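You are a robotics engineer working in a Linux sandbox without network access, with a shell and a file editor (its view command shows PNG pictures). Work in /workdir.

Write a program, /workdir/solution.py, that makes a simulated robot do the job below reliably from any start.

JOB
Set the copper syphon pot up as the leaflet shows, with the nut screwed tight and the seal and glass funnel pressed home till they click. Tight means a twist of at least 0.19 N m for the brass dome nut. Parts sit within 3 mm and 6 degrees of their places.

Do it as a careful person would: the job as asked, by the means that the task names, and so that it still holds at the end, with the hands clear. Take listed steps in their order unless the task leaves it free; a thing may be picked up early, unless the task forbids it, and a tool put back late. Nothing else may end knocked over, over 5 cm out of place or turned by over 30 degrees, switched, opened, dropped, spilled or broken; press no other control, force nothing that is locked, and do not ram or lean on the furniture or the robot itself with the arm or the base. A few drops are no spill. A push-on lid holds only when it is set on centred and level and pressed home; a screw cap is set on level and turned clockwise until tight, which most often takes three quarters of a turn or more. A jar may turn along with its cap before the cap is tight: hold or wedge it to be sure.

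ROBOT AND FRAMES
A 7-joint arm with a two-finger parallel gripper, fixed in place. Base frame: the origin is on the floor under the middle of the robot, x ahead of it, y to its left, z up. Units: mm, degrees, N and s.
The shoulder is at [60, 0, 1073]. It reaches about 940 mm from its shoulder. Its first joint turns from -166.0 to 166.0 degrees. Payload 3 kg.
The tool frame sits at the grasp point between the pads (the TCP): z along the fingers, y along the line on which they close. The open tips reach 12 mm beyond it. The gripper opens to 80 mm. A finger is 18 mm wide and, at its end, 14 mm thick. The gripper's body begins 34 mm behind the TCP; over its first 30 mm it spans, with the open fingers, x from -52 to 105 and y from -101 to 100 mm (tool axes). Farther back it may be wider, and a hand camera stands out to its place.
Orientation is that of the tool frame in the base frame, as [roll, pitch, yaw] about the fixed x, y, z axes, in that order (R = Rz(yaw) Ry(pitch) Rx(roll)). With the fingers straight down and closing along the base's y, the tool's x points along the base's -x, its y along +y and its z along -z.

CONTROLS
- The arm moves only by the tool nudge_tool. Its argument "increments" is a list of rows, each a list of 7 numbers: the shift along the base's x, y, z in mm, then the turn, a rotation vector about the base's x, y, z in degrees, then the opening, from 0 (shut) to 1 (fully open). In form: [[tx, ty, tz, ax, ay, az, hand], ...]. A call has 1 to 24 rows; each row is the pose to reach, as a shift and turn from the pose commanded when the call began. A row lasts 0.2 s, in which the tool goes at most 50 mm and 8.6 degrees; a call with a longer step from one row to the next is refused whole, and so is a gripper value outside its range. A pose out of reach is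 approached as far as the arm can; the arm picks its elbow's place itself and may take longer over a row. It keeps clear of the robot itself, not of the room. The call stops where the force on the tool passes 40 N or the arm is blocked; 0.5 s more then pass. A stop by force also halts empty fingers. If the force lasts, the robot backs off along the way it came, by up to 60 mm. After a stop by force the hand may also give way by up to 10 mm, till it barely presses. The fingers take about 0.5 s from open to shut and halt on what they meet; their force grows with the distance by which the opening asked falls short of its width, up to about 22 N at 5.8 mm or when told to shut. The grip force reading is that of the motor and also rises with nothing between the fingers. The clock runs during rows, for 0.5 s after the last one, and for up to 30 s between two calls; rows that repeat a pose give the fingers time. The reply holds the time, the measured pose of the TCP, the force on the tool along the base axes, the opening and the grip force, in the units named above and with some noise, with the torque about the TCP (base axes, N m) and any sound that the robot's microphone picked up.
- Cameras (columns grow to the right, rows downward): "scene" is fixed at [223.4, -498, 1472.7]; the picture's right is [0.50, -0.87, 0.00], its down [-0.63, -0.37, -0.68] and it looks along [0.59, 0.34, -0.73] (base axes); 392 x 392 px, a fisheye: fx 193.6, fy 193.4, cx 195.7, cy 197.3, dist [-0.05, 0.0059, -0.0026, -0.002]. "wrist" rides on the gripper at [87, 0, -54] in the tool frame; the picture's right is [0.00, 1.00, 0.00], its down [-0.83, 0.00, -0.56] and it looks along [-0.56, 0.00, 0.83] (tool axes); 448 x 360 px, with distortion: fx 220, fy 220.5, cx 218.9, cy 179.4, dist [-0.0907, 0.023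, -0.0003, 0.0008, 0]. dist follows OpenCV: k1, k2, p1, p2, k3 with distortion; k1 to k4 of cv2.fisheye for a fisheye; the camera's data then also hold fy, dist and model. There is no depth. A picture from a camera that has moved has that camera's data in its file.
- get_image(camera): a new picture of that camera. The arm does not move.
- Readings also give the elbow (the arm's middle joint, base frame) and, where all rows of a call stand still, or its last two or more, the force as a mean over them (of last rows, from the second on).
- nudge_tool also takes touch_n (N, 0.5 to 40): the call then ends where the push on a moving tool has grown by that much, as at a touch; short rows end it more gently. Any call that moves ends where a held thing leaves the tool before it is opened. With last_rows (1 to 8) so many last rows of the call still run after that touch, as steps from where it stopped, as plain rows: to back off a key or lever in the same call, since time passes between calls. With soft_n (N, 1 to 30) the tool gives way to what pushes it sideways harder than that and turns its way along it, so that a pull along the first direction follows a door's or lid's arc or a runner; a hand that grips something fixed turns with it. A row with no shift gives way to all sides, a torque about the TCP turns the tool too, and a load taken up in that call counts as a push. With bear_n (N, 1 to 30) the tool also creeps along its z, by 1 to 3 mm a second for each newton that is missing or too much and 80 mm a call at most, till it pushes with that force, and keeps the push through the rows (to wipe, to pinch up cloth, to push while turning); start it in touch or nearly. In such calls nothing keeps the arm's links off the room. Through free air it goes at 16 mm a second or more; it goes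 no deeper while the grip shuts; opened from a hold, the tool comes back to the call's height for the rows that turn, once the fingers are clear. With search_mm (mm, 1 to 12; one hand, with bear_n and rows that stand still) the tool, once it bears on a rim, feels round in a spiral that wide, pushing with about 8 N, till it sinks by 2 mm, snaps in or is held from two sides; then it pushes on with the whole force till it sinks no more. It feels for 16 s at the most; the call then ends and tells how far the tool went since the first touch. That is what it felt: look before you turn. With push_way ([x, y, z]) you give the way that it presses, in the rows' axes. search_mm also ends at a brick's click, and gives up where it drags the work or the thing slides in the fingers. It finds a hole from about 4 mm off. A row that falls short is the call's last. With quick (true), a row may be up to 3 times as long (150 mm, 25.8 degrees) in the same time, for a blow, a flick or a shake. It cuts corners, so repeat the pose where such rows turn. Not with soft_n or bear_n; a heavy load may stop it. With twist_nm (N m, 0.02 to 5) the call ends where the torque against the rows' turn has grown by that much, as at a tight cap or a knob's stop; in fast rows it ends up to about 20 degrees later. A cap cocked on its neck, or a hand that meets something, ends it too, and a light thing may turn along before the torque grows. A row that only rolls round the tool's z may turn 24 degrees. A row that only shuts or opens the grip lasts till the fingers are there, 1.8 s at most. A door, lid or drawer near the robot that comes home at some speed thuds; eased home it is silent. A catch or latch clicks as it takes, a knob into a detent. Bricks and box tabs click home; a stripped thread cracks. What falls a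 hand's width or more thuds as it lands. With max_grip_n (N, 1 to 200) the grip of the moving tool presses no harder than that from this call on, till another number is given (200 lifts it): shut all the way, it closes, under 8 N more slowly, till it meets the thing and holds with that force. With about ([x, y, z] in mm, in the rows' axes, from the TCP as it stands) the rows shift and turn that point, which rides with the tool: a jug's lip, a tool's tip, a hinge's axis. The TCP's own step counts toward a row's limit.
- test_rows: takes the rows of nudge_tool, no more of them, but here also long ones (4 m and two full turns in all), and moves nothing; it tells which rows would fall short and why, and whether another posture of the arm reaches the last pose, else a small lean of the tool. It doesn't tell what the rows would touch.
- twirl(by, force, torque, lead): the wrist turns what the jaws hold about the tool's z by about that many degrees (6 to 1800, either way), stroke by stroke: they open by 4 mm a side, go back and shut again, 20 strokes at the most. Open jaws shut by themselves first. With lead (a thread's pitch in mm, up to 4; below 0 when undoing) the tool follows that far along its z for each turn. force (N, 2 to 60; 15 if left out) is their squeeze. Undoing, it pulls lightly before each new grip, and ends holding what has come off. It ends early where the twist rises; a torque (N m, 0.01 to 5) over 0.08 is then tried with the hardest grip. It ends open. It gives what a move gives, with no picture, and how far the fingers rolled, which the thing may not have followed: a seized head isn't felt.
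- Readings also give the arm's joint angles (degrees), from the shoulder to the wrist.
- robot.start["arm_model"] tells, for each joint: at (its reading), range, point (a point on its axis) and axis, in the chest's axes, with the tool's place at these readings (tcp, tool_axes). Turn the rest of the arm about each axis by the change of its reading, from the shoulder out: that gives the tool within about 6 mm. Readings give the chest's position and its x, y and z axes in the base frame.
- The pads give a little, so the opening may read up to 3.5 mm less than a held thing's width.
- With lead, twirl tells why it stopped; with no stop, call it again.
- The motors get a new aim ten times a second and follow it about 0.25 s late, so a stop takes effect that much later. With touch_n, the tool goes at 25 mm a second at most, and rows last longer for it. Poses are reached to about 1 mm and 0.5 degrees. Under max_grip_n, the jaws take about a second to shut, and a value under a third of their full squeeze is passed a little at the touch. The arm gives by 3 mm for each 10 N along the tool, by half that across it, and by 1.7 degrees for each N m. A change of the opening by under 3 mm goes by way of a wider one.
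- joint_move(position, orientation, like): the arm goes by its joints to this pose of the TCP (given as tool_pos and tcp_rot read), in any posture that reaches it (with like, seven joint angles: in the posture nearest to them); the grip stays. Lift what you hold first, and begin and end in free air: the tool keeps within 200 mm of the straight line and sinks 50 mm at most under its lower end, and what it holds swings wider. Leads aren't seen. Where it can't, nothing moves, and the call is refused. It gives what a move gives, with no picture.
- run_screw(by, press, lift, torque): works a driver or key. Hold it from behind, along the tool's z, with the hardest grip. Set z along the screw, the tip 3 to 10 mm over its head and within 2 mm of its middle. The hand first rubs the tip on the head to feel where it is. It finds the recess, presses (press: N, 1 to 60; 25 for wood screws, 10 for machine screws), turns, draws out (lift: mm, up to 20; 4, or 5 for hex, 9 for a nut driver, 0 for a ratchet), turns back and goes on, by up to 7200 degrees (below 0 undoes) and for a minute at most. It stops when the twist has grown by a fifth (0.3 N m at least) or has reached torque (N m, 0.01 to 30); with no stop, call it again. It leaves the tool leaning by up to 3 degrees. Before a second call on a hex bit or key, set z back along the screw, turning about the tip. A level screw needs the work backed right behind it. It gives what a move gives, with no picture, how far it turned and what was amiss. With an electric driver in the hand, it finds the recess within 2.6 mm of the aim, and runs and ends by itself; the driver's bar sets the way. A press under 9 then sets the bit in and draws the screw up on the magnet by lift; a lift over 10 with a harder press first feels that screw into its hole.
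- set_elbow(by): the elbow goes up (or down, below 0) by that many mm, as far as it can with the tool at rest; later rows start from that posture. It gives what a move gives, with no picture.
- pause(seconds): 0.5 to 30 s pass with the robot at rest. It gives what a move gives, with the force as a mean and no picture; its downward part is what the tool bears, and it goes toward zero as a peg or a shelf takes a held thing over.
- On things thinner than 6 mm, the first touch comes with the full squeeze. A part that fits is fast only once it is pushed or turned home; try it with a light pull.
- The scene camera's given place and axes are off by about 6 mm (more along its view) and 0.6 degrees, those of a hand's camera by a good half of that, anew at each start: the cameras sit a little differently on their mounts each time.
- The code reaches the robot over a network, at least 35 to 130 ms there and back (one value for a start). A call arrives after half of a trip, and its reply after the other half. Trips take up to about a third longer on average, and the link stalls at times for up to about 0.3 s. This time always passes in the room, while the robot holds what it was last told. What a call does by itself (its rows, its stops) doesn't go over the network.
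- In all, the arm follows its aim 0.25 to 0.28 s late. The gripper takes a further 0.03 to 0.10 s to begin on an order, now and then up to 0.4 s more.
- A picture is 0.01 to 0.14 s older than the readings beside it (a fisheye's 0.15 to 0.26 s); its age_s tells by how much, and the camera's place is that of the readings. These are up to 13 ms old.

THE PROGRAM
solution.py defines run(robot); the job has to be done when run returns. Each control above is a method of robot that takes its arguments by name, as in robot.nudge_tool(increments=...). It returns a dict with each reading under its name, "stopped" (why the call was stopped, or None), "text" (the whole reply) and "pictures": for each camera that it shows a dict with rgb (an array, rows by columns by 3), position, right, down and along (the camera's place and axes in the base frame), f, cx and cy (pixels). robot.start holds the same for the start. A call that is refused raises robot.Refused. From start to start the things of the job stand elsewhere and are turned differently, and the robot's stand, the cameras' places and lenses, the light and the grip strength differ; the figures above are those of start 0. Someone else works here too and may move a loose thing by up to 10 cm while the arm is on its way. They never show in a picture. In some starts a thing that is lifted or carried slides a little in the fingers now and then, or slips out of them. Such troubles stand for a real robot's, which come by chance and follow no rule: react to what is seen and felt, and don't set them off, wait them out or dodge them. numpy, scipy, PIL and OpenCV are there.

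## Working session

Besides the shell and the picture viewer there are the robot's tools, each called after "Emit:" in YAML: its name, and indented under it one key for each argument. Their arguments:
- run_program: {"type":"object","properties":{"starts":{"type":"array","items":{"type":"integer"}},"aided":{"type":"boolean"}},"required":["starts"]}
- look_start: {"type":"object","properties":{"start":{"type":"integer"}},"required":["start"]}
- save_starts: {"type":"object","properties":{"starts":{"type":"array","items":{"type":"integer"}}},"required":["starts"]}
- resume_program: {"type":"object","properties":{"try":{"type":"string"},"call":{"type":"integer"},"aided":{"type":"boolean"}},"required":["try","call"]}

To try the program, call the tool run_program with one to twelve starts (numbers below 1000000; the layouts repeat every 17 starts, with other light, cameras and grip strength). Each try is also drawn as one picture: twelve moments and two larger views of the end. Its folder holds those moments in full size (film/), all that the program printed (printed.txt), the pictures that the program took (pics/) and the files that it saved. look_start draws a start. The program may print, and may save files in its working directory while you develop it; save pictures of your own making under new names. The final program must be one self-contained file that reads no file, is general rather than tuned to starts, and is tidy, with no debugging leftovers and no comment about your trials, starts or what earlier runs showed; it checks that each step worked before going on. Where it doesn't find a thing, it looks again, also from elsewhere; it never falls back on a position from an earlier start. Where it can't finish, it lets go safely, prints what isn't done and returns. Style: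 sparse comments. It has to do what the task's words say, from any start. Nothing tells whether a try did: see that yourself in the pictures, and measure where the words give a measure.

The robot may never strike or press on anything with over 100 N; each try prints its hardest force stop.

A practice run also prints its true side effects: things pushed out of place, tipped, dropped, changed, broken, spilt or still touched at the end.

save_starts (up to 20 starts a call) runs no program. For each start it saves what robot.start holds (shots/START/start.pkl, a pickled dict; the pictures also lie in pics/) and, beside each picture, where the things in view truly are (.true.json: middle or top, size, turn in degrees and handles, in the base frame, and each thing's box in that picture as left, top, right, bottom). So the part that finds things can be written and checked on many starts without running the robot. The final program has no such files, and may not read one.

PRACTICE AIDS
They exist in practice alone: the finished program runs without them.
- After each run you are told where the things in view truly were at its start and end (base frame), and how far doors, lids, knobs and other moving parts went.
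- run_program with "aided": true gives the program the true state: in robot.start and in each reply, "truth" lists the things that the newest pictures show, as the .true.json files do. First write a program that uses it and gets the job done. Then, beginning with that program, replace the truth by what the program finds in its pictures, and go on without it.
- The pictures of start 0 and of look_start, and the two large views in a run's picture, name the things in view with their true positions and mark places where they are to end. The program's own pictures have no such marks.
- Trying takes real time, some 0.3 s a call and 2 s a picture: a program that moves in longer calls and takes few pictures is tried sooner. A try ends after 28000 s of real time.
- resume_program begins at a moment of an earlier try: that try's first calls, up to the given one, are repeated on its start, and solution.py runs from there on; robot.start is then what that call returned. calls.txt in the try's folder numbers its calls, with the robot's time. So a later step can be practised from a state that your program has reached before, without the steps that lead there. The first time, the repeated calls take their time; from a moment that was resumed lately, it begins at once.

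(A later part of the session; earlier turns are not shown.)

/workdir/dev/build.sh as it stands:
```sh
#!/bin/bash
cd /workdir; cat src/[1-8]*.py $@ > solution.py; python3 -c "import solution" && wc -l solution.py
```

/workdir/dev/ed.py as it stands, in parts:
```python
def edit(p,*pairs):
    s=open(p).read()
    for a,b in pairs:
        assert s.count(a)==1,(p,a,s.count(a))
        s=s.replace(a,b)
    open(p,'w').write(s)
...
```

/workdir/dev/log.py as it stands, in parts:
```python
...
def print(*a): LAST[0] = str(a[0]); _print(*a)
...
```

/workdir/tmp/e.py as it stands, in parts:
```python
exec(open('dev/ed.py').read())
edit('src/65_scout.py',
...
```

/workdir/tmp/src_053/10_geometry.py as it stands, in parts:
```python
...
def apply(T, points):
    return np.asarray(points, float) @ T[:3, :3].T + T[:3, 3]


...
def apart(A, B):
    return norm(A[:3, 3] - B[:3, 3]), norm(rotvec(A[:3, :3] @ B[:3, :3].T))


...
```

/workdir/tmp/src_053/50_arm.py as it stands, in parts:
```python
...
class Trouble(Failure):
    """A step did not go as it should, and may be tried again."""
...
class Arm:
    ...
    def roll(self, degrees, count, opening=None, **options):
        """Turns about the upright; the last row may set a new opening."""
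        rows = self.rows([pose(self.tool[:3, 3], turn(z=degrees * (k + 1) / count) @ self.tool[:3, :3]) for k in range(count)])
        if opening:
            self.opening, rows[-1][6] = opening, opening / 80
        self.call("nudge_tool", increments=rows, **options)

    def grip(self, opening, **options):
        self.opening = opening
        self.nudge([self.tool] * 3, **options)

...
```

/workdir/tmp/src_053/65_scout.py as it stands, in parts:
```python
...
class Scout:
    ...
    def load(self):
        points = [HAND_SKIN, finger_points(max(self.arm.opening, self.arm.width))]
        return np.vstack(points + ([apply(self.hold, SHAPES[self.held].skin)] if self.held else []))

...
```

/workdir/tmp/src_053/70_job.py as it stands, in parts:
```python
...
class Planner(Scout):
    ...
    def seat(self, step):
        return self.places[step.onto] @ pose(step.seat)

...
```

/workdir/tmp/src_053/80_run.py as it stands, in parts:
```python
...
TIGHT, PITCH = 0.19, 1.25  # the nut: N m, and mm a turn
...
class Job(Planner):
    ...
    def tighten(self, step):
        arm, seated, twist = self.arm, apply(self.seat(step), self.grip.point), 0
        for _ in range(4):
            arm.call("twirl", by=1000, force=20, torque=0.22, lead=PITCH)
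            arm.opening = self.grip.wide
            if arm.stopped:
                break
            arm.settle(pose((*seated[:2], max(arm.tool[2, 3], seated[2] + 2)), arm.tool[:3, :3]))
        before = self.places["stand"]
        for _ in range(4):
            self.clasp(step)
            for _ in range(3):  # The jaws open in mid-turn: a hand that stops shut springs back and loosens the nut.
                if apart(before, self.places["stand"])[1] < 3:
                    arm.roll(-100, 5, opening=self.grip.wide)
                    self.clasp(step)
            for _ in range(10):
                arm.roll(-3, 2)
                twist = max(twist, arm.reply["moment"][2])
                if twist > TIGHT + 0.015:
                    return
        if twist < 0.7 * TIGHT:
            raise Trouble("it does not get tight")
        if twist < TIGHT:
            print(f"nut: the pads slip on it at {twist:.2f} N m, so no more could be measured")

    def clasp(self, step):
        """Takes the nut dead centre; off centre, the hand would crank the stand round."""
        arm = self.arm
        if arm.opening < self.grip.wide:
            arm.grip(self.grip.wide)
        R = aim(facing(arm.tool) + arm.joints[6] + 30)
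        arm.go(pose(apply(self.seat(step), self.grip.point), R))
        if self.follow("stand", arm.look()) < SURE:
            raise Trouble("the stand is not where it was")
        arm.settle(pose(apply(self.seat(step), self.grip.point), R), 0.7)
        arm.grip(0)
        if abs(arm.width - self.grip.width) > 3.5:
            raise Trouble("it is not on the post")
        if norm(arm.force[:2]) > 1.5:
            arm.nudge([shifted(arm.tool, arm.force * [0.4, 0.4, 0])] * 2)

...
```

```bash
cd /workdir && python3 - <<'E'
import pickle
for s in (1032,1017,1016):
    C=pickle.load(open(f'runs/054_start{s}/calls.pkl','rb'))
    print(s)
    for a,c in zip(C,C[1:]):
        if 'twist_nm' in c[2]: print('  thr',c[2]['twist_nm'],len(c[2]['increments']),'base',a[3]['moment'][2],'sum %.2f'%(a[3]['moment'][2]+c[2]['twist_nm']),(c[3]['stopped'] or '')[:18], 'after',c[3]['moment'][2])
print(C[-30][3].keys())
print([c[3]['text'] for c in C if 'twist_nm' in c[2]][0])
E
grep -n "TIGHT\|PITCH" src/*.py
```

```text
1032
  thr 0.17 24 base -0.02 sum 0.15 stopped in row 3:  after -0.09
  thr 0.19 24 base -0.02 sum 0.17 stopped in row 23: after -0.12
  thr 0.21 24 base 0.04 sum 0.25 stopped in row 22: after -0.12
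  thr 0.23 24 base 0.0 sum 0.23 stopped in row 22: after -0.13
  thr 0.19 12 base -0.06 sum 0.13 stopped in row 3:  after -0.01
  thr 0.21 12 base -0.01 sum 0.20 stopped in row 3:  after -0.02
  thr 0.23 12 base 0.04 sum 0.27 stopped in row 4:  after 0.0
  thr 0.19 5 base 0.01 sum 0.20 stopped in row 4:  after 0.15
  thr 0.21 5 base 0.04 sum 0.25 stopped in row 3:  after 0.02
  thr 0.23 5 base -0.05 sum 0.18 stopped in row 4:  after -0.12
  thr 0.26 5 base 0.04 sum 0.30 stopped in row 4:  after 0.09
1017
  thr 0.17 24 base 0.04 sum 0.21 stopped in row 10: after -0.17
  thr 0.19 24 base 0.05 sum 0.24 stopped in row 3:  after 0.01
  thr 0.21 24 base -0.01 sum 0.20 stopped in row 3:  after -0.01
  thr 0.23 24 base 0.0 sum 0.23 stopped in row 12: after -0.08
  thr 0.19 12 base 0.0 sum 0.19 stopped in row 2:  after 0.1
  thr 0.21 12 base 0.02 sum 0.23 stopped in row 3:  after 0.08
  thr 0.23 12 base 0.01 sum 0.24 stopped in row 5:  after 0.01
  thr 0.19 5 base -0.01 sum 0.18 stopped in row 2:  after 0.1
  thr 0.21 5 base 0.0 sum 0.21 stopped in row 3:  after 0.18
  thr 0.23 5 base 0.03 sum 0.26 stopped in row 3:  after 0.11
  thr 0.26 5 base 0.0 sum 0.26 stopped in row 3:  after 0.06
1016
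  thr 0.17 24 base 0.06 sum 0.23 stopped in row 3:  after -0.16
  thr 0.19 24 base 0.02 sum 0.21 stopped in row 2:  after -0.09
  thr 0.21 24 base 0.0 sum 0.21 stopped in row 2:  after -0.09
  thr 0.23 24 base 0.06 sum 0.29 stopped in row 8:  after -0.04
  thr 0.19 12 base -0.03 sum 0.16 stopped in row 3:  after -0.18
  thr 0.21 12 base 0.01 sum 0.22 stopped in row 3:  after -0.18
  thr 0.23 12 base 0.0 sum 0.23 stopped in row 3:  after -0.14
  thr 0.19 5 base 0.02 sum 0.21 stopped in row 3:  after -0.09
  thr 0.21 5 base 0.09 sum 0.30 stopped in row 4:  after -0.02
  thr 0.23 5 base -0.06 sum 0.17 stopped in row 3:  after 0.05
  thr 0.26 5 base 0.1 sum 0.36  after 0.21
dict_keys(['stopped', 'text', 'time_s', 'tool_pos', 'tcp_rot', 'wrist_force', 'moment', 'width', 'grip_force', 'joint angles', 'elbow', "joints allow a turn about the tool's z of", 'chest position', 'chest axes'])
time_s: 351.1
tool_pos: [493.3, 535.0, 964.4]
tcp_rot: [-180.0, 0.0, -95.3]
wrist_force: [0.6, -0.6, 0.1]
moment: [-0.02, 0.0, -0.16]
width: 25.1
grip_force: 33.0
joint angles: [38.3, 31.2, 15.3, 91.4, -9.2, 58.6, -28.4]
elbow: [229.3, 160.6, 1299.7]
joints allow a turn about the tool's z of: [160.0, -200.0]
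chest position: [0.2, -0.0, 1073.0]
chest axes: [[1.0, 0.0, 0.0], [0.0, 1.0, 0.0], [0.0, 0.0, 1.0]]
stopped in row 3: the torque grew by the amount asked; the commanded pose is now the measured one
src/80_run.py:5:TIGHT, PITCH = 0.19, 1.25  # the nut: N m, and mm a turn
src/80_run.py:223:            arm.call("twirl", by=1000, force=20, torque=0.22, lead=PITCH)
src/80_run.py:238:                if twist > TIGHT + 0.015:
src/80_run.py:240:        if twist < 0.7 * TIGHT:
src/80_run.py:242:        if twist < TIGHT:
```

```bash
cd /workdir && python3 - <<'E'
exec(open('dev/ed.py').read())
s=open('src/80_run.py').read()
a=s[s.index('        before = self.places["stand"]\n        for _ in range(4):\n            self.clasp(step)'):s.index('    def clasp(self, step):')]
b='''        before = self.places["stand"]
        for margin in (0.03, 0.02, 0.01, 0):
            self.clasp(step)
            arm.roll(-100, 12, twist_nm=max(0.05, TIGHT + margin - arm.reply["moment"][2]))
            tight = "torque" in arm.stopped
            for stroke in range(3):  # The jaws open in mid-turn: a hand that stops shut springs back and loosens the nut.
                self.clasp(step)
                if stroke == 0 or apart(before, self.places["stand"])[1] < 3:
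                    arm.roll(-100, 5, opening=self.grip.wide)
            if tight:
                return
        raise Trouble("it does not get tight")

'''
edit('src/80_run.py',(a,b),('arm, seated, twist = self.arm, apply(self.seat(step), self.grip.point), 0','arm, seated = self.arm, apply(self.seat(step), self.grip.point)'))
E
sed -n 1,130p src/80_run.py; cat dev/drop2.py
```

```text
# ---------------------------------------------------------------- the job

TIGHT, PITCH = 0.19, 1.25  # the nut: N m, and mm a turn
PRESSED = ("seal", "funnel")
GENTLY = (2, 0.7)  # N and mm a row: a hard touch on the funnel would lever it out of its seal
SHORT = 5  # mm; from there the funnel creeps home, as a knock would unseat the seal
DRAGS = [(0, 0, spin) for spin in (-12, -8, -4, 4, 8)] + [(6, 0, 0), (-6, 0, 0), (0, 6, 0), (0, -6, 0)]  # of the loose stand


class Job(Planner):
    def __init__(self, robot):
        super().__init__(robot)
        self.done, self.way_out = [], []
        self.grip = self.origin = self.lost_at = None

    def pick(self, step):
        arm, name = self.arm, step.name
        for _ in range(5):
            _, self.grip, stops = self.plan(step)
            if stops is None:
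                raise Trouble("there is no room to take hold")
            arm.opening, before = self.grip.wide, self.places[name]
            self.travel(*stops)
            if not self.check(name, [arm.look()]):
                self.seek(name)
            elif apart(before, self.places[name])[0] < 4:
                break
        else:
            raise Trouble("it does not stay in its place")
        grip = self.grip
        ready, grasp, *away = self.pick_stops(step, grip, facing(stops[1]))
        arm.settle(ready)
        self.way_out = [ready]
        if arm.feel(backed(grasp, 3), 4, 5):
            raise Trouble("the open hand met something")
        arm.settle(grasp)
        if grip.play:
            arm.grip(0)
            arm.grip(grip.wide)
        arm.grip(0)
        if abs(arm.width - grip.width + 0.7) > 3:
            raise Trouble("the fingers did not close on it")
        self.origin = self.as_gripped(step, grip, grasp)
        self.hold = inv(arm.tool) @ self.origin
        self.hold[1, 3] = (inv(grasp) @ self.origin)[1, 3]
        self.held, arm.holding = name, True
        del self.places[name]
        view = arm.look()
        self.hold = inv(view.tool) @ self.fit_level(name, view.tool @ self.hold, [view], 0.7, 1)[0]
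        if name in SLENDER and arm.feel(raised(grasp, 20), 2, 3):  # Drawn askew, it would lift the board.
            arm.go(grasp)
            self.set_free(self.origin)
            self.way_out = [ready]
            raise Trouble("it jams in the board")
        self.way_out = []
        arm.go(*away, step=12)

    def set_down(self, step):
        arm = self.arm
        if self.can_rack(step.name, self.grip, self.hold):
            self.insert(RACKS[step.name])
            self.let_go(arm.tool @ self.hold, 42 * (step.name in SLENDER))  # Its head slides down between the fingers.
            self.seek(step.name)
            return
        stops = self.plan_set_down(step, self.grip, self.origin, self.hold)[1]
        if stops is None:
            raise Trouble("there is no room to stand it up")
        self.travel(*stops)
        arm.settle(raised(stops[1], 18), 1)
        self.way_out = stops[:1]
        arm.feel(raised(stops[1], -1), 2.5)
        self.let_go(arm.tool @ self.hold)
        if not self.inspect(step.name, self.places[step.name]):
            self.seek(step.name)

    def fetch(self, step):
        """Gets the part into the hand; if it has fallen over or is hemmed in, it is first stood up in the open."""
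        for _ in range(5):
            if not self.held:
                self.pick(step)
            if self.grip in step.grips:
                return
            self.set_down(step)
        raise Trouble("it will not stand up")

    def measure_hold(self, view):
        """Follows a part that has slid or swung between the pads; the stirrer, seen edge-on, would mislead."""
        if self.held == "stirrer":
            return
        T = view.tool @ self.hold
        options = dict(R=turn(z=facing(view.tool)), pivot=apply(inv(self.hold), (0, 0, self.grip.back)))
        share = self.fit(self.held, T, [view], (0.1, 0.1, 0.1), (0.1, 0.1, 0.1), reaches=(1.5, 1.5), **options)[1]
        for shift, turns in (((0.05, 0.15, 3), (0, 0, 0)), ((0.3, 0.3, 3), (0.7, 4, 1))):
            fits = [self.fit(self.held, raised(T, -slide), [view], shift, turns, reaches=(6, 4, 3, 2, 1.5), **options)
                    for slide in (0, 4, 8, 12)]
            best, best_share = max(fits, key=lambda option: option[1])
            if best_share > max(1.13 * share + 0.02, 0.25):
                self.hold, share = inv(view.tool) @ best, best_share

    def carry_along(self, before):
        """The stand is loose on the table, and what is built on it goes along."""
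        for name in self.done:
            self.places[name] = self.places["stand"] @ inv(before) @ self.places[name]

    def follow(self, name, view):
        """Measures a part of the pot anew, and tells how well it shows."""
        before = self.places[name]
        after, share = self.fit_level(name, before, [view], 1, 0.7, reaches=(5, 3, 2, 1.5))
        if name == "stand" and 0.15 < share < 0.56:
            starts = [moved(before, np.r_[x, y, 0, 0, 0, spin], apply(before, (*POST, 0))) for x, y, spin in DRAGS]
            fits = [self.fit_level(name, T, [view], 2, 2, reaches=(6, 4, 3, 2, 1.5)) for T in starts]
            best = max(fits, key=lambda fit: fit[1])
            if best[1] > max(1.1 * share, 0.5):
                after, share = best
        if share > SURE:
            self.places[name] = after
            if name == "stand":
                self.carry_along(before)
        return share

    def line_up(self, step, spin):
        view = self.arm.look()
        self.measure_hold(view)
        if max(self.follow(name, view) for name in dict.fromkeys(("stand", step.onto))) < 0.2 and step in STEPS:
            raise Trouble("the stand is not where it was")
        return self.place_stops(step, self.hold, spin)[:-1]

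    def shortfall(self, step):

# ---- harness: drop board parts on their way
DROPS = {'wick holder': 0, 'globe': 0, 'filter': 1, 'stirrer': 1}
RNG = []
def state(n): t = TRUTH.get(n, {}); return f"{t.get('centre')} tilt {t.get('tilt')} yaw {t.get('yaw')}"
_insert = Job.insert
def insert(job, step):
    arm, n = job.arm, step.name
    if not RNG:
        RNG.append(np.random.default_rng(int(abs(job.homes[1][0]) * 1000) % 9999))
        DROPS['globe'] = int(RNG[0].random() < GLOBE)
    if step in STEPS and DROPS.get(n):
        DROPS[n] -= 1; rng = RNG[0]
        stops = job.plan_place(step, job.grip, job.hold)[1]
        if stops is None: return _insert(job, step)
        way = job.bench.route(arm.tool, arm.joints, stops[:1], job.load()) or [raised(arm.tool, 30)]
        poses = [arm.tool] + [T for A, B in zip([arm.tool, *way], way) for T in stride(A, B, 10, 5)]
        k = int(len(poses) * rng.uniform(0.03, 0.12 if n == 'globe' else 0.4))
        if n == 'globe': arm.go(pose(arm.tool[:3, 3] + [rng.uniform(-30, 30), rng.uniform(-45, -15), -20], aim(facing(arm.tool), job.grip.lean - rng.uniform(0, 35))))
        elif k: arm.go(*poses[:k + 1][::-4][::-1])
        LABEL[0] = n + ' DROP'; L('## drop', n, (arm.tool @ job.hold)[:3, 3])
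        arm.holding = False; arm.grip(job.grip.width + 14); arm.grip(0)
        raise Slipped('dropped')
    if step not in STEPS: LABEL[0] = n + ' rack'; L('==', LABEL[0], state(n))
    _insert(job, step)
Job.insert = insert
hook(Scout, 'seek', lambda s, r, n, *a: L('## found', n, err(n, s.places[n]), state(n), 'h', heading(s.places[n][:3, 2])))
GLOBE = 0
def _run(robot):
    job = Job(robot); job.survey()
    for step in STEPS:
        try: job.do(step); _print('##', step.name, 'ok', state(step.name))
        except Failure as f:
            _print('##', step.name, 'FAILED', state(step.name)); L('## FAILED', step.name)
            try:
                job.back_out()
                if job.held: job.put_back(step)
            except Failure: return
            return
```

```bash
cd /workdir && cat src/60_bench.py | sed -n 34,200p; cat src/65_scout.py
```

```text
        gap = min(60.0, (points[:, 2] - girth).min() - self.table)
        lo, hi = points.min(0), points.max(0)
        behind = [(BACKDROP, self.places["stand"])] if "stand" in self.places else []
        for shape, place in self.things(*skip) + behind:
            middle, reach = apply(place, shape.middle), gap + girth.max()
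            if norm(middle - np.clip(middle, lo, hi)) - shape.radius < reach:
                local = apply(inv(place), points)
                near = ((local > shape.lo - reach) & (local < shape.hi + reach)).all(1)
                if near.any():
                    gap = min(gap, (shape.distance(local[near]) - girth[near]).min())
        return gap

    def room(self, T, width, name):
        """Clearance of the hand as it works on a part; its fingertips may come close to what is below."""
        fingers = apply(T, finger_points(width))
        if self.gap(fingers, [name]) < 0.3:
            return -1.0
        return min(self.gap(apply(T, HAND_SKIN), [name]), 2 * self.gap(fingers + 10 * UP, [name]))

    def in_the_clear(self, T, load):
        """The pose, raised till it is clear of everything and drawn in till it is within reach."""
        for _ in range(40):
            tight, far = self.gap(apply(T, load)) < 30, self.chain.stretch(T) > 695
            if not (tight or far):
                return T
            T = shifted(T, 10 * (tight * UP + far * unit((self.chain.shoulder - T[:3, 3]) * [1, 1, 0])))
        raise Trouble("no clear place")

    def trace(self, stops, q):
        """The arm's clearances along a path and the posture at its end; no posture if the joints can't follow."""
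        gaps, least = [], min(2, self.chain.slack(q) - 1)
        for T in [stops[0]] + [T for A, B in zip(stops, stops[1:]) for T in stride(A, B, 20, 6)]:
            q = self.chain.solve(T, q)
            if q is None or (gaps and self.chain.slack(q) < least):
                return np.array([-99.0]), None
            gaps.append(self.gap(self.chain.links(q), girth=Chain.GIRTH))
        return np.array(gaps), q

    def detours(self, A, B):
        def via(T, rise, inward):
            top = max(A[2, 3], B[2, 3]) + rise
            return shifted(T, np.r_[-inward * unit(T[:2, 3] - self.chain.shoulder[:2]), top - T[2, 3]])

        ways = [[A, B]]
        for rise, inward in itertools.product((0, 50, 110, 180, 260, 340), (0, 60, 130, 220)):
            a, b = via(A, rise, inward), via(B, rise, inward)
            ways += [[A, a, B], [A, b, B], [A, a, b, B]]
            if inward:
                ways += [[A, via(A, rise, 0), b, B], [A, a, via(B, rise, 0), B]]
        ways = [way for way in ways if all(self.chain.stretch(T) < 714 for T in way)]
        return sorted(ways, key=lambda way: sum(apart(*leg)[0] + 30 for leg in zip(way, way[1:])))

    def route(self, A, q, stops, load, spare=0, margins=(28, 14, 6)):
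        """A clear way from A to the first stop, in a posture that can go on through the other stops."""
        ends = [(T[:3, 3], 0.9 * self.gap(apply(T, load)) - 1) for T in (A, stops[0])]
        if ends[1][1] < 0:
            return None
        gaps = {}

        def clear(T, margin):
            key = T.round(3).tobytes()
            if key not in gaps:
                gaps[key] = self.gap(apply(T, load))
            return gaps[key] >= min(margin, *(gap + 0.1 * norm(T[:3, 3] - p) for p, gap in ends))

        ways, tries = self.detours(A, stops[0]), 0
        for margin, way in itertools.product(margins, ways):
            if all(clear(T, margin) for leg in zip(way, way[1:]) for T in stride(*leg, 18, 6)[::-1]):
                room, there = self.trace(way, q)
                if there is not None and room.min() > min(15 + spare, room[0] - 2):
                    if self.trace(stops, there)[0].min() > 12 + spare:
                        return way[1:]
                tries += 1
                if tries > 9:
                    break
        return None

    def perches(self, T, q, load):
        """Poses high over the table: with the hand turned as at T, then with the whole arm raised from posture q."""
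        out, drop = T[:2, 3] - self.chain.shoulder[:2], -(load @ T[2, :3]).min()
        for height, radius in itertools.product((400, 330, 260, 470), (min(norm(out), 620), 540, 690, 460)):
            yield pose((*(self.chain.shoulder[:2] + unit(out) * radius), self.table + height + drop), T[:3, :3])
        for rise in (22, 30, 15, 38):
            yield self.chain.forward(q - rise * np.eye(7)[1])[0]

    def ways_up(self, A, q, load):
        return filter(None, (self.route(A, q, [T], load, margins=margins)
                             for margins in ((28, 14, 6), (2.5,)) for T in self.perches(A, q, load)))

    def postures(self, stops, spare):
        """The postures in which the arm can work through these stops."""
        for q in self.chain.postures(stops[0]):
            gaps, end = self.trace(stops, q)
            if gaps.min() > 13 + spare and min(self.chain.slack(q), self.chain.slack(end)) > min(8, 4 + spare):
                yield q

    def can_swing(self, q, goal, load):
        return all(self.gap(apply(self.chain.forward(leg)[0], load)) > 45
                   and self.gap(self.chain.links(leg), girth=Chain.GIRTH) > 35
                   for leg in np.linspace(q, goal, int(abs(goal - q).max() / 6) + 2))

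    def change_posture(self, A, q, stops, load, spare):
        """A way up from A, and a posture to swing into there that leads down to the stops."""
        ups = [(way, self.trace([A, *way], q)[1]) for way in itertools.islice(self.ways_up(A, q, load), 4)]
        for goal in self.postures(stops, spare):
            for T in self.perches(stops[0], goal, load):
                high = self.trace([stops[0], T], goal)[1]
                if high is not None and self.chain.slack(high) > min(12, self.chain.slack(goal) - 2):
                    way = next((way for way, up in ups if self.can_swing(up, high, load)), None)
                    if way and self.route(T, high, stops, load, spare):
                        return way, high
        return None

    def best(self, options):
        """Of (merit, stops) pairs, the best that the arm can reach; a cramped or twisted posture counts against it."""
        best = -99.0, None
        for spare, (merit, stops) in itertools.product((7, 1), sorted(options, key=lambda option: -option[0])[:30]):
            merit -= 3 * (7 - spare)
            q = next(self.postures(stops, spare), None) if merit > best[0] else None
            if q is not None:
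                best = max(best, (merit - 0.06 * max(0, abs(q[2]) - 12), stops), key=lambda option: option[0])
        return best


# ---------------------------------------------------------------- finding things

BEARINGS = (45, 0, 90, -45, 135, -90)
# Hand places from the stand, in axes that point away from the robot, with the hand's yaw and lean.
VANTAGES = [((-131, 160, 350), -45, -10), ((-25, 171, 370), -85, 0), ((-128, -118, 350), 45, 10),
            ((-36, 42, 370), 140, -15), ((-56, 20, 370), 190, 0)]
LOOKOUTS = [((-130, 0, 0), 0, 0), ((-60, 90, 0), -60, 0), ((-60, -90, 0), 60, 0), ((-40, 0, 40), 170, -10)]
SURE, CERTAIN = 0.33, 0.42  # shares of matching edges


class Scout:
    """Moves the hand about and keeps the map of the table up to date."""

    def __init__(self, robot):
        self.robot, self.arm = robot, Arm(robot)
        self.bench = Bench(self.arm.chain)
        self.places = self.bench.places
        self.held = self.hold = None
        self.homes = []

    def load(self):
        points = [HAND_SKIN, finger_points(max(self.arm.opening, self.arm.width))]
        return np.vstack(points + ([apply(self.hold, SHAPES[self.held].skin)] if self.held else []))

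    def travel(self, *stops):
        """Brings the hand to the first stop, in a posture that can go on through the others."""
        arm, bench, load = self.arm, self.bench, self.load()
        way, step = bench.route(arm.tool, arm.joints, stops, load), 35 if self.held else 45
        for spare in (7, 0, 14, 3):  # A swing ends only near the posture asked for.
            change = None if way else bench.change_posture(arm.tool, arm.joints, stops, load, spare)
            if change:
                arm.go(*change[0], step=step)
                arm.swing(change[1])
                way = bench.route(arm.tool, arm.joints, stops, load)
        if not way:
            raise Trouble("no clear way")
        arm.go(*way, step=step)

    def fit(self, name, T, views, shift, turns=(0, 0, 0), R=np.eye(3), **options):
        """The pose near T that suits the pictures best, and how well it does (0 to 1)."""
        shape, others = SHAPES[name], self.bench.things(name)
        if self.held not in (None, name):
            others.append((SHAPES[self.held], views[0].tool @ self.hold))
        turns = (*turns[:2], 0 if shape.round and abs(T[2, 2]) > 0.95 else turns[2])
        return refine(shape, T, views, freedom(shift, turns, R), others, **options)

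    def fit_level(self, name, T, views, spread, spin, **options):
        """Fits a thing whose height is known. One level look tells too little about how far off it is."""
        sight = unit(apply(T, SHAPES[name].middle) - views[0].eye)
        depth = spread if len(views) > 1 or sight[2] < -0.45 else 0.1
        axes = turn(z=heading(sight))
        misleading = depth > 2 and (name == "funnel" or len(views) == 1)  # Thin rims and highlights give near false matches.
        offsets = (0, -2.5, 2.5, -5, 5) if misleading else (0,)
        fits = [self.fit(name, shifted(T, d * axes[:, 0]), views, (depth, spread, 0), (0, 0, spin), axes, **options)
                for d in offsets]
        return max(fits, key=lambda fit: fit[1] - 0.01 * norm((fit[0] - T)[:3, 3]))

    def rank(self, name, starts, views, spread, off_tint=0.18):
        """Guesses at where a thing is, fitted to the pictures: (share, pose), the best first."""
        shape, fits = SHAPES[name], []
        for T in starts:
            first = np.clip(0.8 * spread * views[0].focal[0] / norm(T[:3, 3] - views[0].eye), 4, 12)
            T, share = self.fit_level(name, T, views, spread, 6, reaches=(first, first / 2, 2.5, 2, 1.5))
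            if name in TINTS and len(starts) > 1:
                share *= fade(norm(tint(shape, T, views) - TINTS[name]), off_tint, 0.2)
            fits.append((share, T))
        return sorted(fits, key=lambda fit: -fit[0])

    def settle_on(self, name, starts, views, spread):
        return next((T for share, T in self.rank(name, starts, views, spread) if share > SURE), None)

    def sightings(self, name, views, around, reach, count, slants=None, **options):
        """Searches the pictures for a thing upright on the table or, given slants, fallen anywhere."""
        shape, starts = SHAPES[name], []
        if name == "stirrer":  # Any straight edge looks like it.
            views = [view.without([(SHAPES[other], self.places[other]) for other in ("stand", "board")]) for view in views]
        fine = not shape.round or shape.hi[2] > 80
        step = np.clip(shape.radius / 7, min(3.5, reach / 10), 10)
        for level, slant, roll in itertools.product(LEVELS, slants, shape.rolls) if slants else [(0, 0, 0)]:
            def vacant(spots):
                ledges = LEVELS if name == "filter" and slant else [0]  # On its disc, it can reach over an edge.
                return np.any([self.bench.vacant(name, spots + ledge * UP) for ledge in ledges], 0)

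            def search(views, around, reach, step, yaws, count):
                centre = np.array([*around[:2], self.bench.table + level])
                return scan(shape, views, centre, reach, step, [shape.lying(slant, yaw, roll) for yaw in yaws], vacant, count)

            yaws = [0] if shape.round and slant % 180 == 0 else range(0, 360, 9 if fine else 20)
            if not fine:
                starts += search(views, around, reach, step, yaws, count)
                continue
            for T in search(views[:3], around, reach, step, yaws, count + 2):
                yaw = heading(T[:3, :3] @ turn(z=-roll)[:, 1]) - 90
                starts += search(views, apply(T, shape.middle), 2 * step, step / 2.5, yaw + np.arange(-9, 10, 3), 1)
        return self.rank(name, starts, views, step / 2.5 if fine else step, **options)

    def spot(self, name, views, around, reach):
        for share, T in self.sightings(name, views, around, reach, 6):
            if share > SURE:
                self.places[name] = T
                return True
        return False

    def check(self, name, views, guesses=()):
        """Measures a thing anew where the map has it; tells whether it is still there."""
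        place = self.settle_on(name, [self.places[name], *guesses], views, 3)
        if place is not None:
            self.places[name] = place
        return place is not None

    def tour(self, vantages, move):
        stand, views = self.places["stand"][:3, 3], []
        for offset, yaw, lean in vantages:
            move(pose(stand + turn(z=heading(stand)) @ offset, aim(heading(stand) + yaw, lean)))
            views.append(self.arm.look())
        return views

    def survey(self):
        arm, places = self.arm, self.places
        arm.go(raised(arm.tool, max(0, TABLE_HEIGHT + 400 - arm.tool[2, 3])))
        for way in BEARINGS:
            arm.go(pose(turn(z=way) @ [565, 0, TABLE_HEIGHT + 450], aim(way)))
            views = [arm.look()]
            if self.spot("stand", views, turn(z=way) @ [700, 0, 0], 330):
                break
        else:
            raise Trouble("the stand is not found")
        views += self.tour(VANTAGES, arm.go)
        arm.mount = calibrate(views, arm.mount)
        places["stand"] = self.fit("stand", places["stand"], views, (8, 8, 10), (0, 0, 6), reaches=(6, 4, 3, 2, 1.5, 1.5))[0]
        if abs(places["stand"][2, 3] - TABLE_HEIGHT) > 2.5:
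            self.bench.table = places["stand"][2, 3]
        places["stand"][2, 3] = self.bench.table
        for extra in (None, (40, 0, -30), (-70, 0, 30)):
            if extra:
                views = self.tour([(np.add(offset, extra) + 30 * UP, yaw + 20, lean) for offset, yaw, lean in VANTAGES], arm.go)
            self.take_stock(views)
            if len(places) == len(SHAPES):
                self.homes = [places[name][:3, 3] for name in ON_TABLE]
                return
        raise Trouble("not found: " + ", ".join(name for name in SHAPES if name not in places))

    def take_stock(self, views):
        places, middle = self.places, self.places["stand"][:3, 3]
        if "board" not in places:
            self.spot("board", views, middle, 360)
        for name, offset in ON_BOARD.items():
            if name not in places and "board" in places:
                guess = places["board"] @ pose(offset)
                place = self.settle_on(name, [guess], views, 3)
                places[name] = guess if place is None else place
        for name in ON_TABLE:
            if name not in places:
                self.spot(name, views, middle, 380)

    def refresh(self, views, but):
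        """Notes which of the other loose things in these pictures have been moved."""
        for name in ["board", *ON_TABLE]:
            before = self.places.get(name)
            if name == but or before is None or before[2, 3] > self.bench.table + 5:
                continue
            in_sight = sum(view.sees(apply(before, SHAPES[name].skin)).mean() for view in views) > 1.6
            if in_sight and not self.check(name, views) and self.spot(name, views, before[:3, 3], 110) and name == "board":
                for part, offset in ON_BOARD.items():
                    if part in self.places and apart(self.places[part], before @ pose(offset))[0] < 8:
                        self.places[part] = self.places["board"] @ pose(offset)

    def peer(self, name, middle, views):
        """A close look at a part, from a side that these views lack."""
        options, load = [], self.load()
        for yaw, lean, back in itertools.product(range(0, 360, 20), (0, 20), (45, 85, 135, 200)):
            T = backed(pose(middle, aim(yaw, lean)), back + SHAPES[name].radius)
            ends = np.array([middle, (T @ self.arm.mount)[:3, 3]])
            if self.bench.gap(apply(T, load)) > 15 and self.arm.chain.stretch(T) < 700:
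                hidden = any(shape.hides(apply(inv(place), ends[:1]), apply(inv(place), ends[1]), 4)[0]
                             for shape, place in self.bench.things(name))
                novelty = min([100, *(abs(wrap(yaw - facing(view.tool))) for view in views)])
                options.append((novelty + 150 * (not hidden) - 0.4 * back - 0.1 * abs(wrap(yaw - heading(middle))), [T]))
        stops = self.bench.best(options)[1]
        if stops is None:
            raise Trouble("it cannot be seen from near")
        self.travel(*stops)
        return self.arm.look()

    def judge(self, name, views, middle):
        """How a part lies near this point; it may lean on something, but a squat one does not hover."""
        shape, off_tint = SHAPES[name], 0.55  # From near, polished metal mirrors the table.
        fits = self.sightings(name, views, middle, 22, 2, RESTS[name], off_tint=off_tint)
        for _, T in fits[:3] + self.sightings(name, views, middle, 22, 1, LEANS[name], off_tint=off_tint)[:3]:
            T, share = self.fit(name, T, views, (3, 3, 4), (10, 10, 10), reaches=(8, 6, 4, 3, 2, 1.5))
            foot = apply(T, shape.hull)[:, 2].min()
            level = min(self.bench.table + LEVELS, key=lambda level: abs(level - foot))
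            if name in ON_TABLE:
                share *= fade(foot - level, 1, 2.5) * fade(norm(tint(shape, T, views) - TINTS[name]), off_tint, 0.2)
            if tilt(T) < 8:
                T = moved(T, np.r_[0, 0, 0, -tipping(T)], apply(T, shape.middle))
                T[2, 3] = level
            fits.append((share / 1.1 - 0.02, T))
        return sorted(fits, key=lambda fit: -fit[0])

    def inspect(self, name, T):
        """Looks closely where a part seems to be; tells whether it is there, and notes how it lies."""
        before, self.places[name] = self.places[name], T
        self.arm.opening = 80
        middle, views = apply(T, SHAPES[name].middle), []
        while len(views) < 3:
            views.append(self.peer(name, middle, views))
            fits = self.judge(name, views, middle) if len(views) > 1 else []
            if fits and not any(other > 0.85 * fits[0][0] and T[:3, 2] @ fits[0][1][:3, 2] < 0.8 for other, T in fits):
                break
        found = bool(fits) and fits[0][0] > CERTAIN
        self.places[name] = fits[0][1] if found else before
        return found

    def berths(self, name):
        """The poses in which a part can stand in the board."""
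        seats = [ON_BOARD[name], *([RACKED[name]] if name in RACKED else [])] if name in ON_BOARD else []
        spins = [0] if SHAPES[name].round else range(0, 180, 15)
        return [self.places["board"] @ pose(seat, turn(z=spin)) for seat in seats for spin in spins]

    def seek(self, name, around=None, guesses=()):
        """Finds a thing that has left its place: at one of the guesses, else round about a point."""
        around, views, tried = self.places[name][:3, 3] if around is None else around, [], []
        height = max(self.bench.table + 330, around[2] + SHAPES[name].hi[2] + 130 if guesses else 0)
        for offset, yaw, lean in LOOKOUTS:
            T = pose(turn(z=heading(around)) @ offset + (*around[:2], height), aim(heading(around) + yaw, lean))
            T = shifted(T, 150 * T[:3, 1]) if self.held else T  # It looks past what it holds.
            try:
                self.travel(self.bench.in_the_clear(T, self.load()))
            except Trouble:
                continue
            views.append(self.arm.look())
            if len(views) < 2:
                continue
            self.refresh(views, name)
            place = self.settle_on(name, [*guesses, *self.berths(name)] + [self.places[name]] * (name not in RESTS), views, 3)
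            if place is not None:
                self.places[name] = place
                return views
            if name not in RESTS:
                if self.spot(name, views, around, 80 * len(views)):
                    return views
                continue
            for slants, reach in [(RESTS[name], 80 * len(views))] + [(LEANS[name], 150)] * (len(views) == 3):
                for share, T in self.sightings(name, views, around, reach, 4, slants)[:6]:
                    middle = apply(T, SHAPES[name].middle)
                    if share > 0.8 * SURE and all(norm(middle - other) > 18 for other in tried):
                        tried.append(middle)
                        if self.inspect(name, T):
                            return views
        raise Lost(f"the {name} is not found")
```

```bash
cd /workdir && dev/build.sh dev/log.py dev/drop2.py
```

```text
1949 solution.py
```

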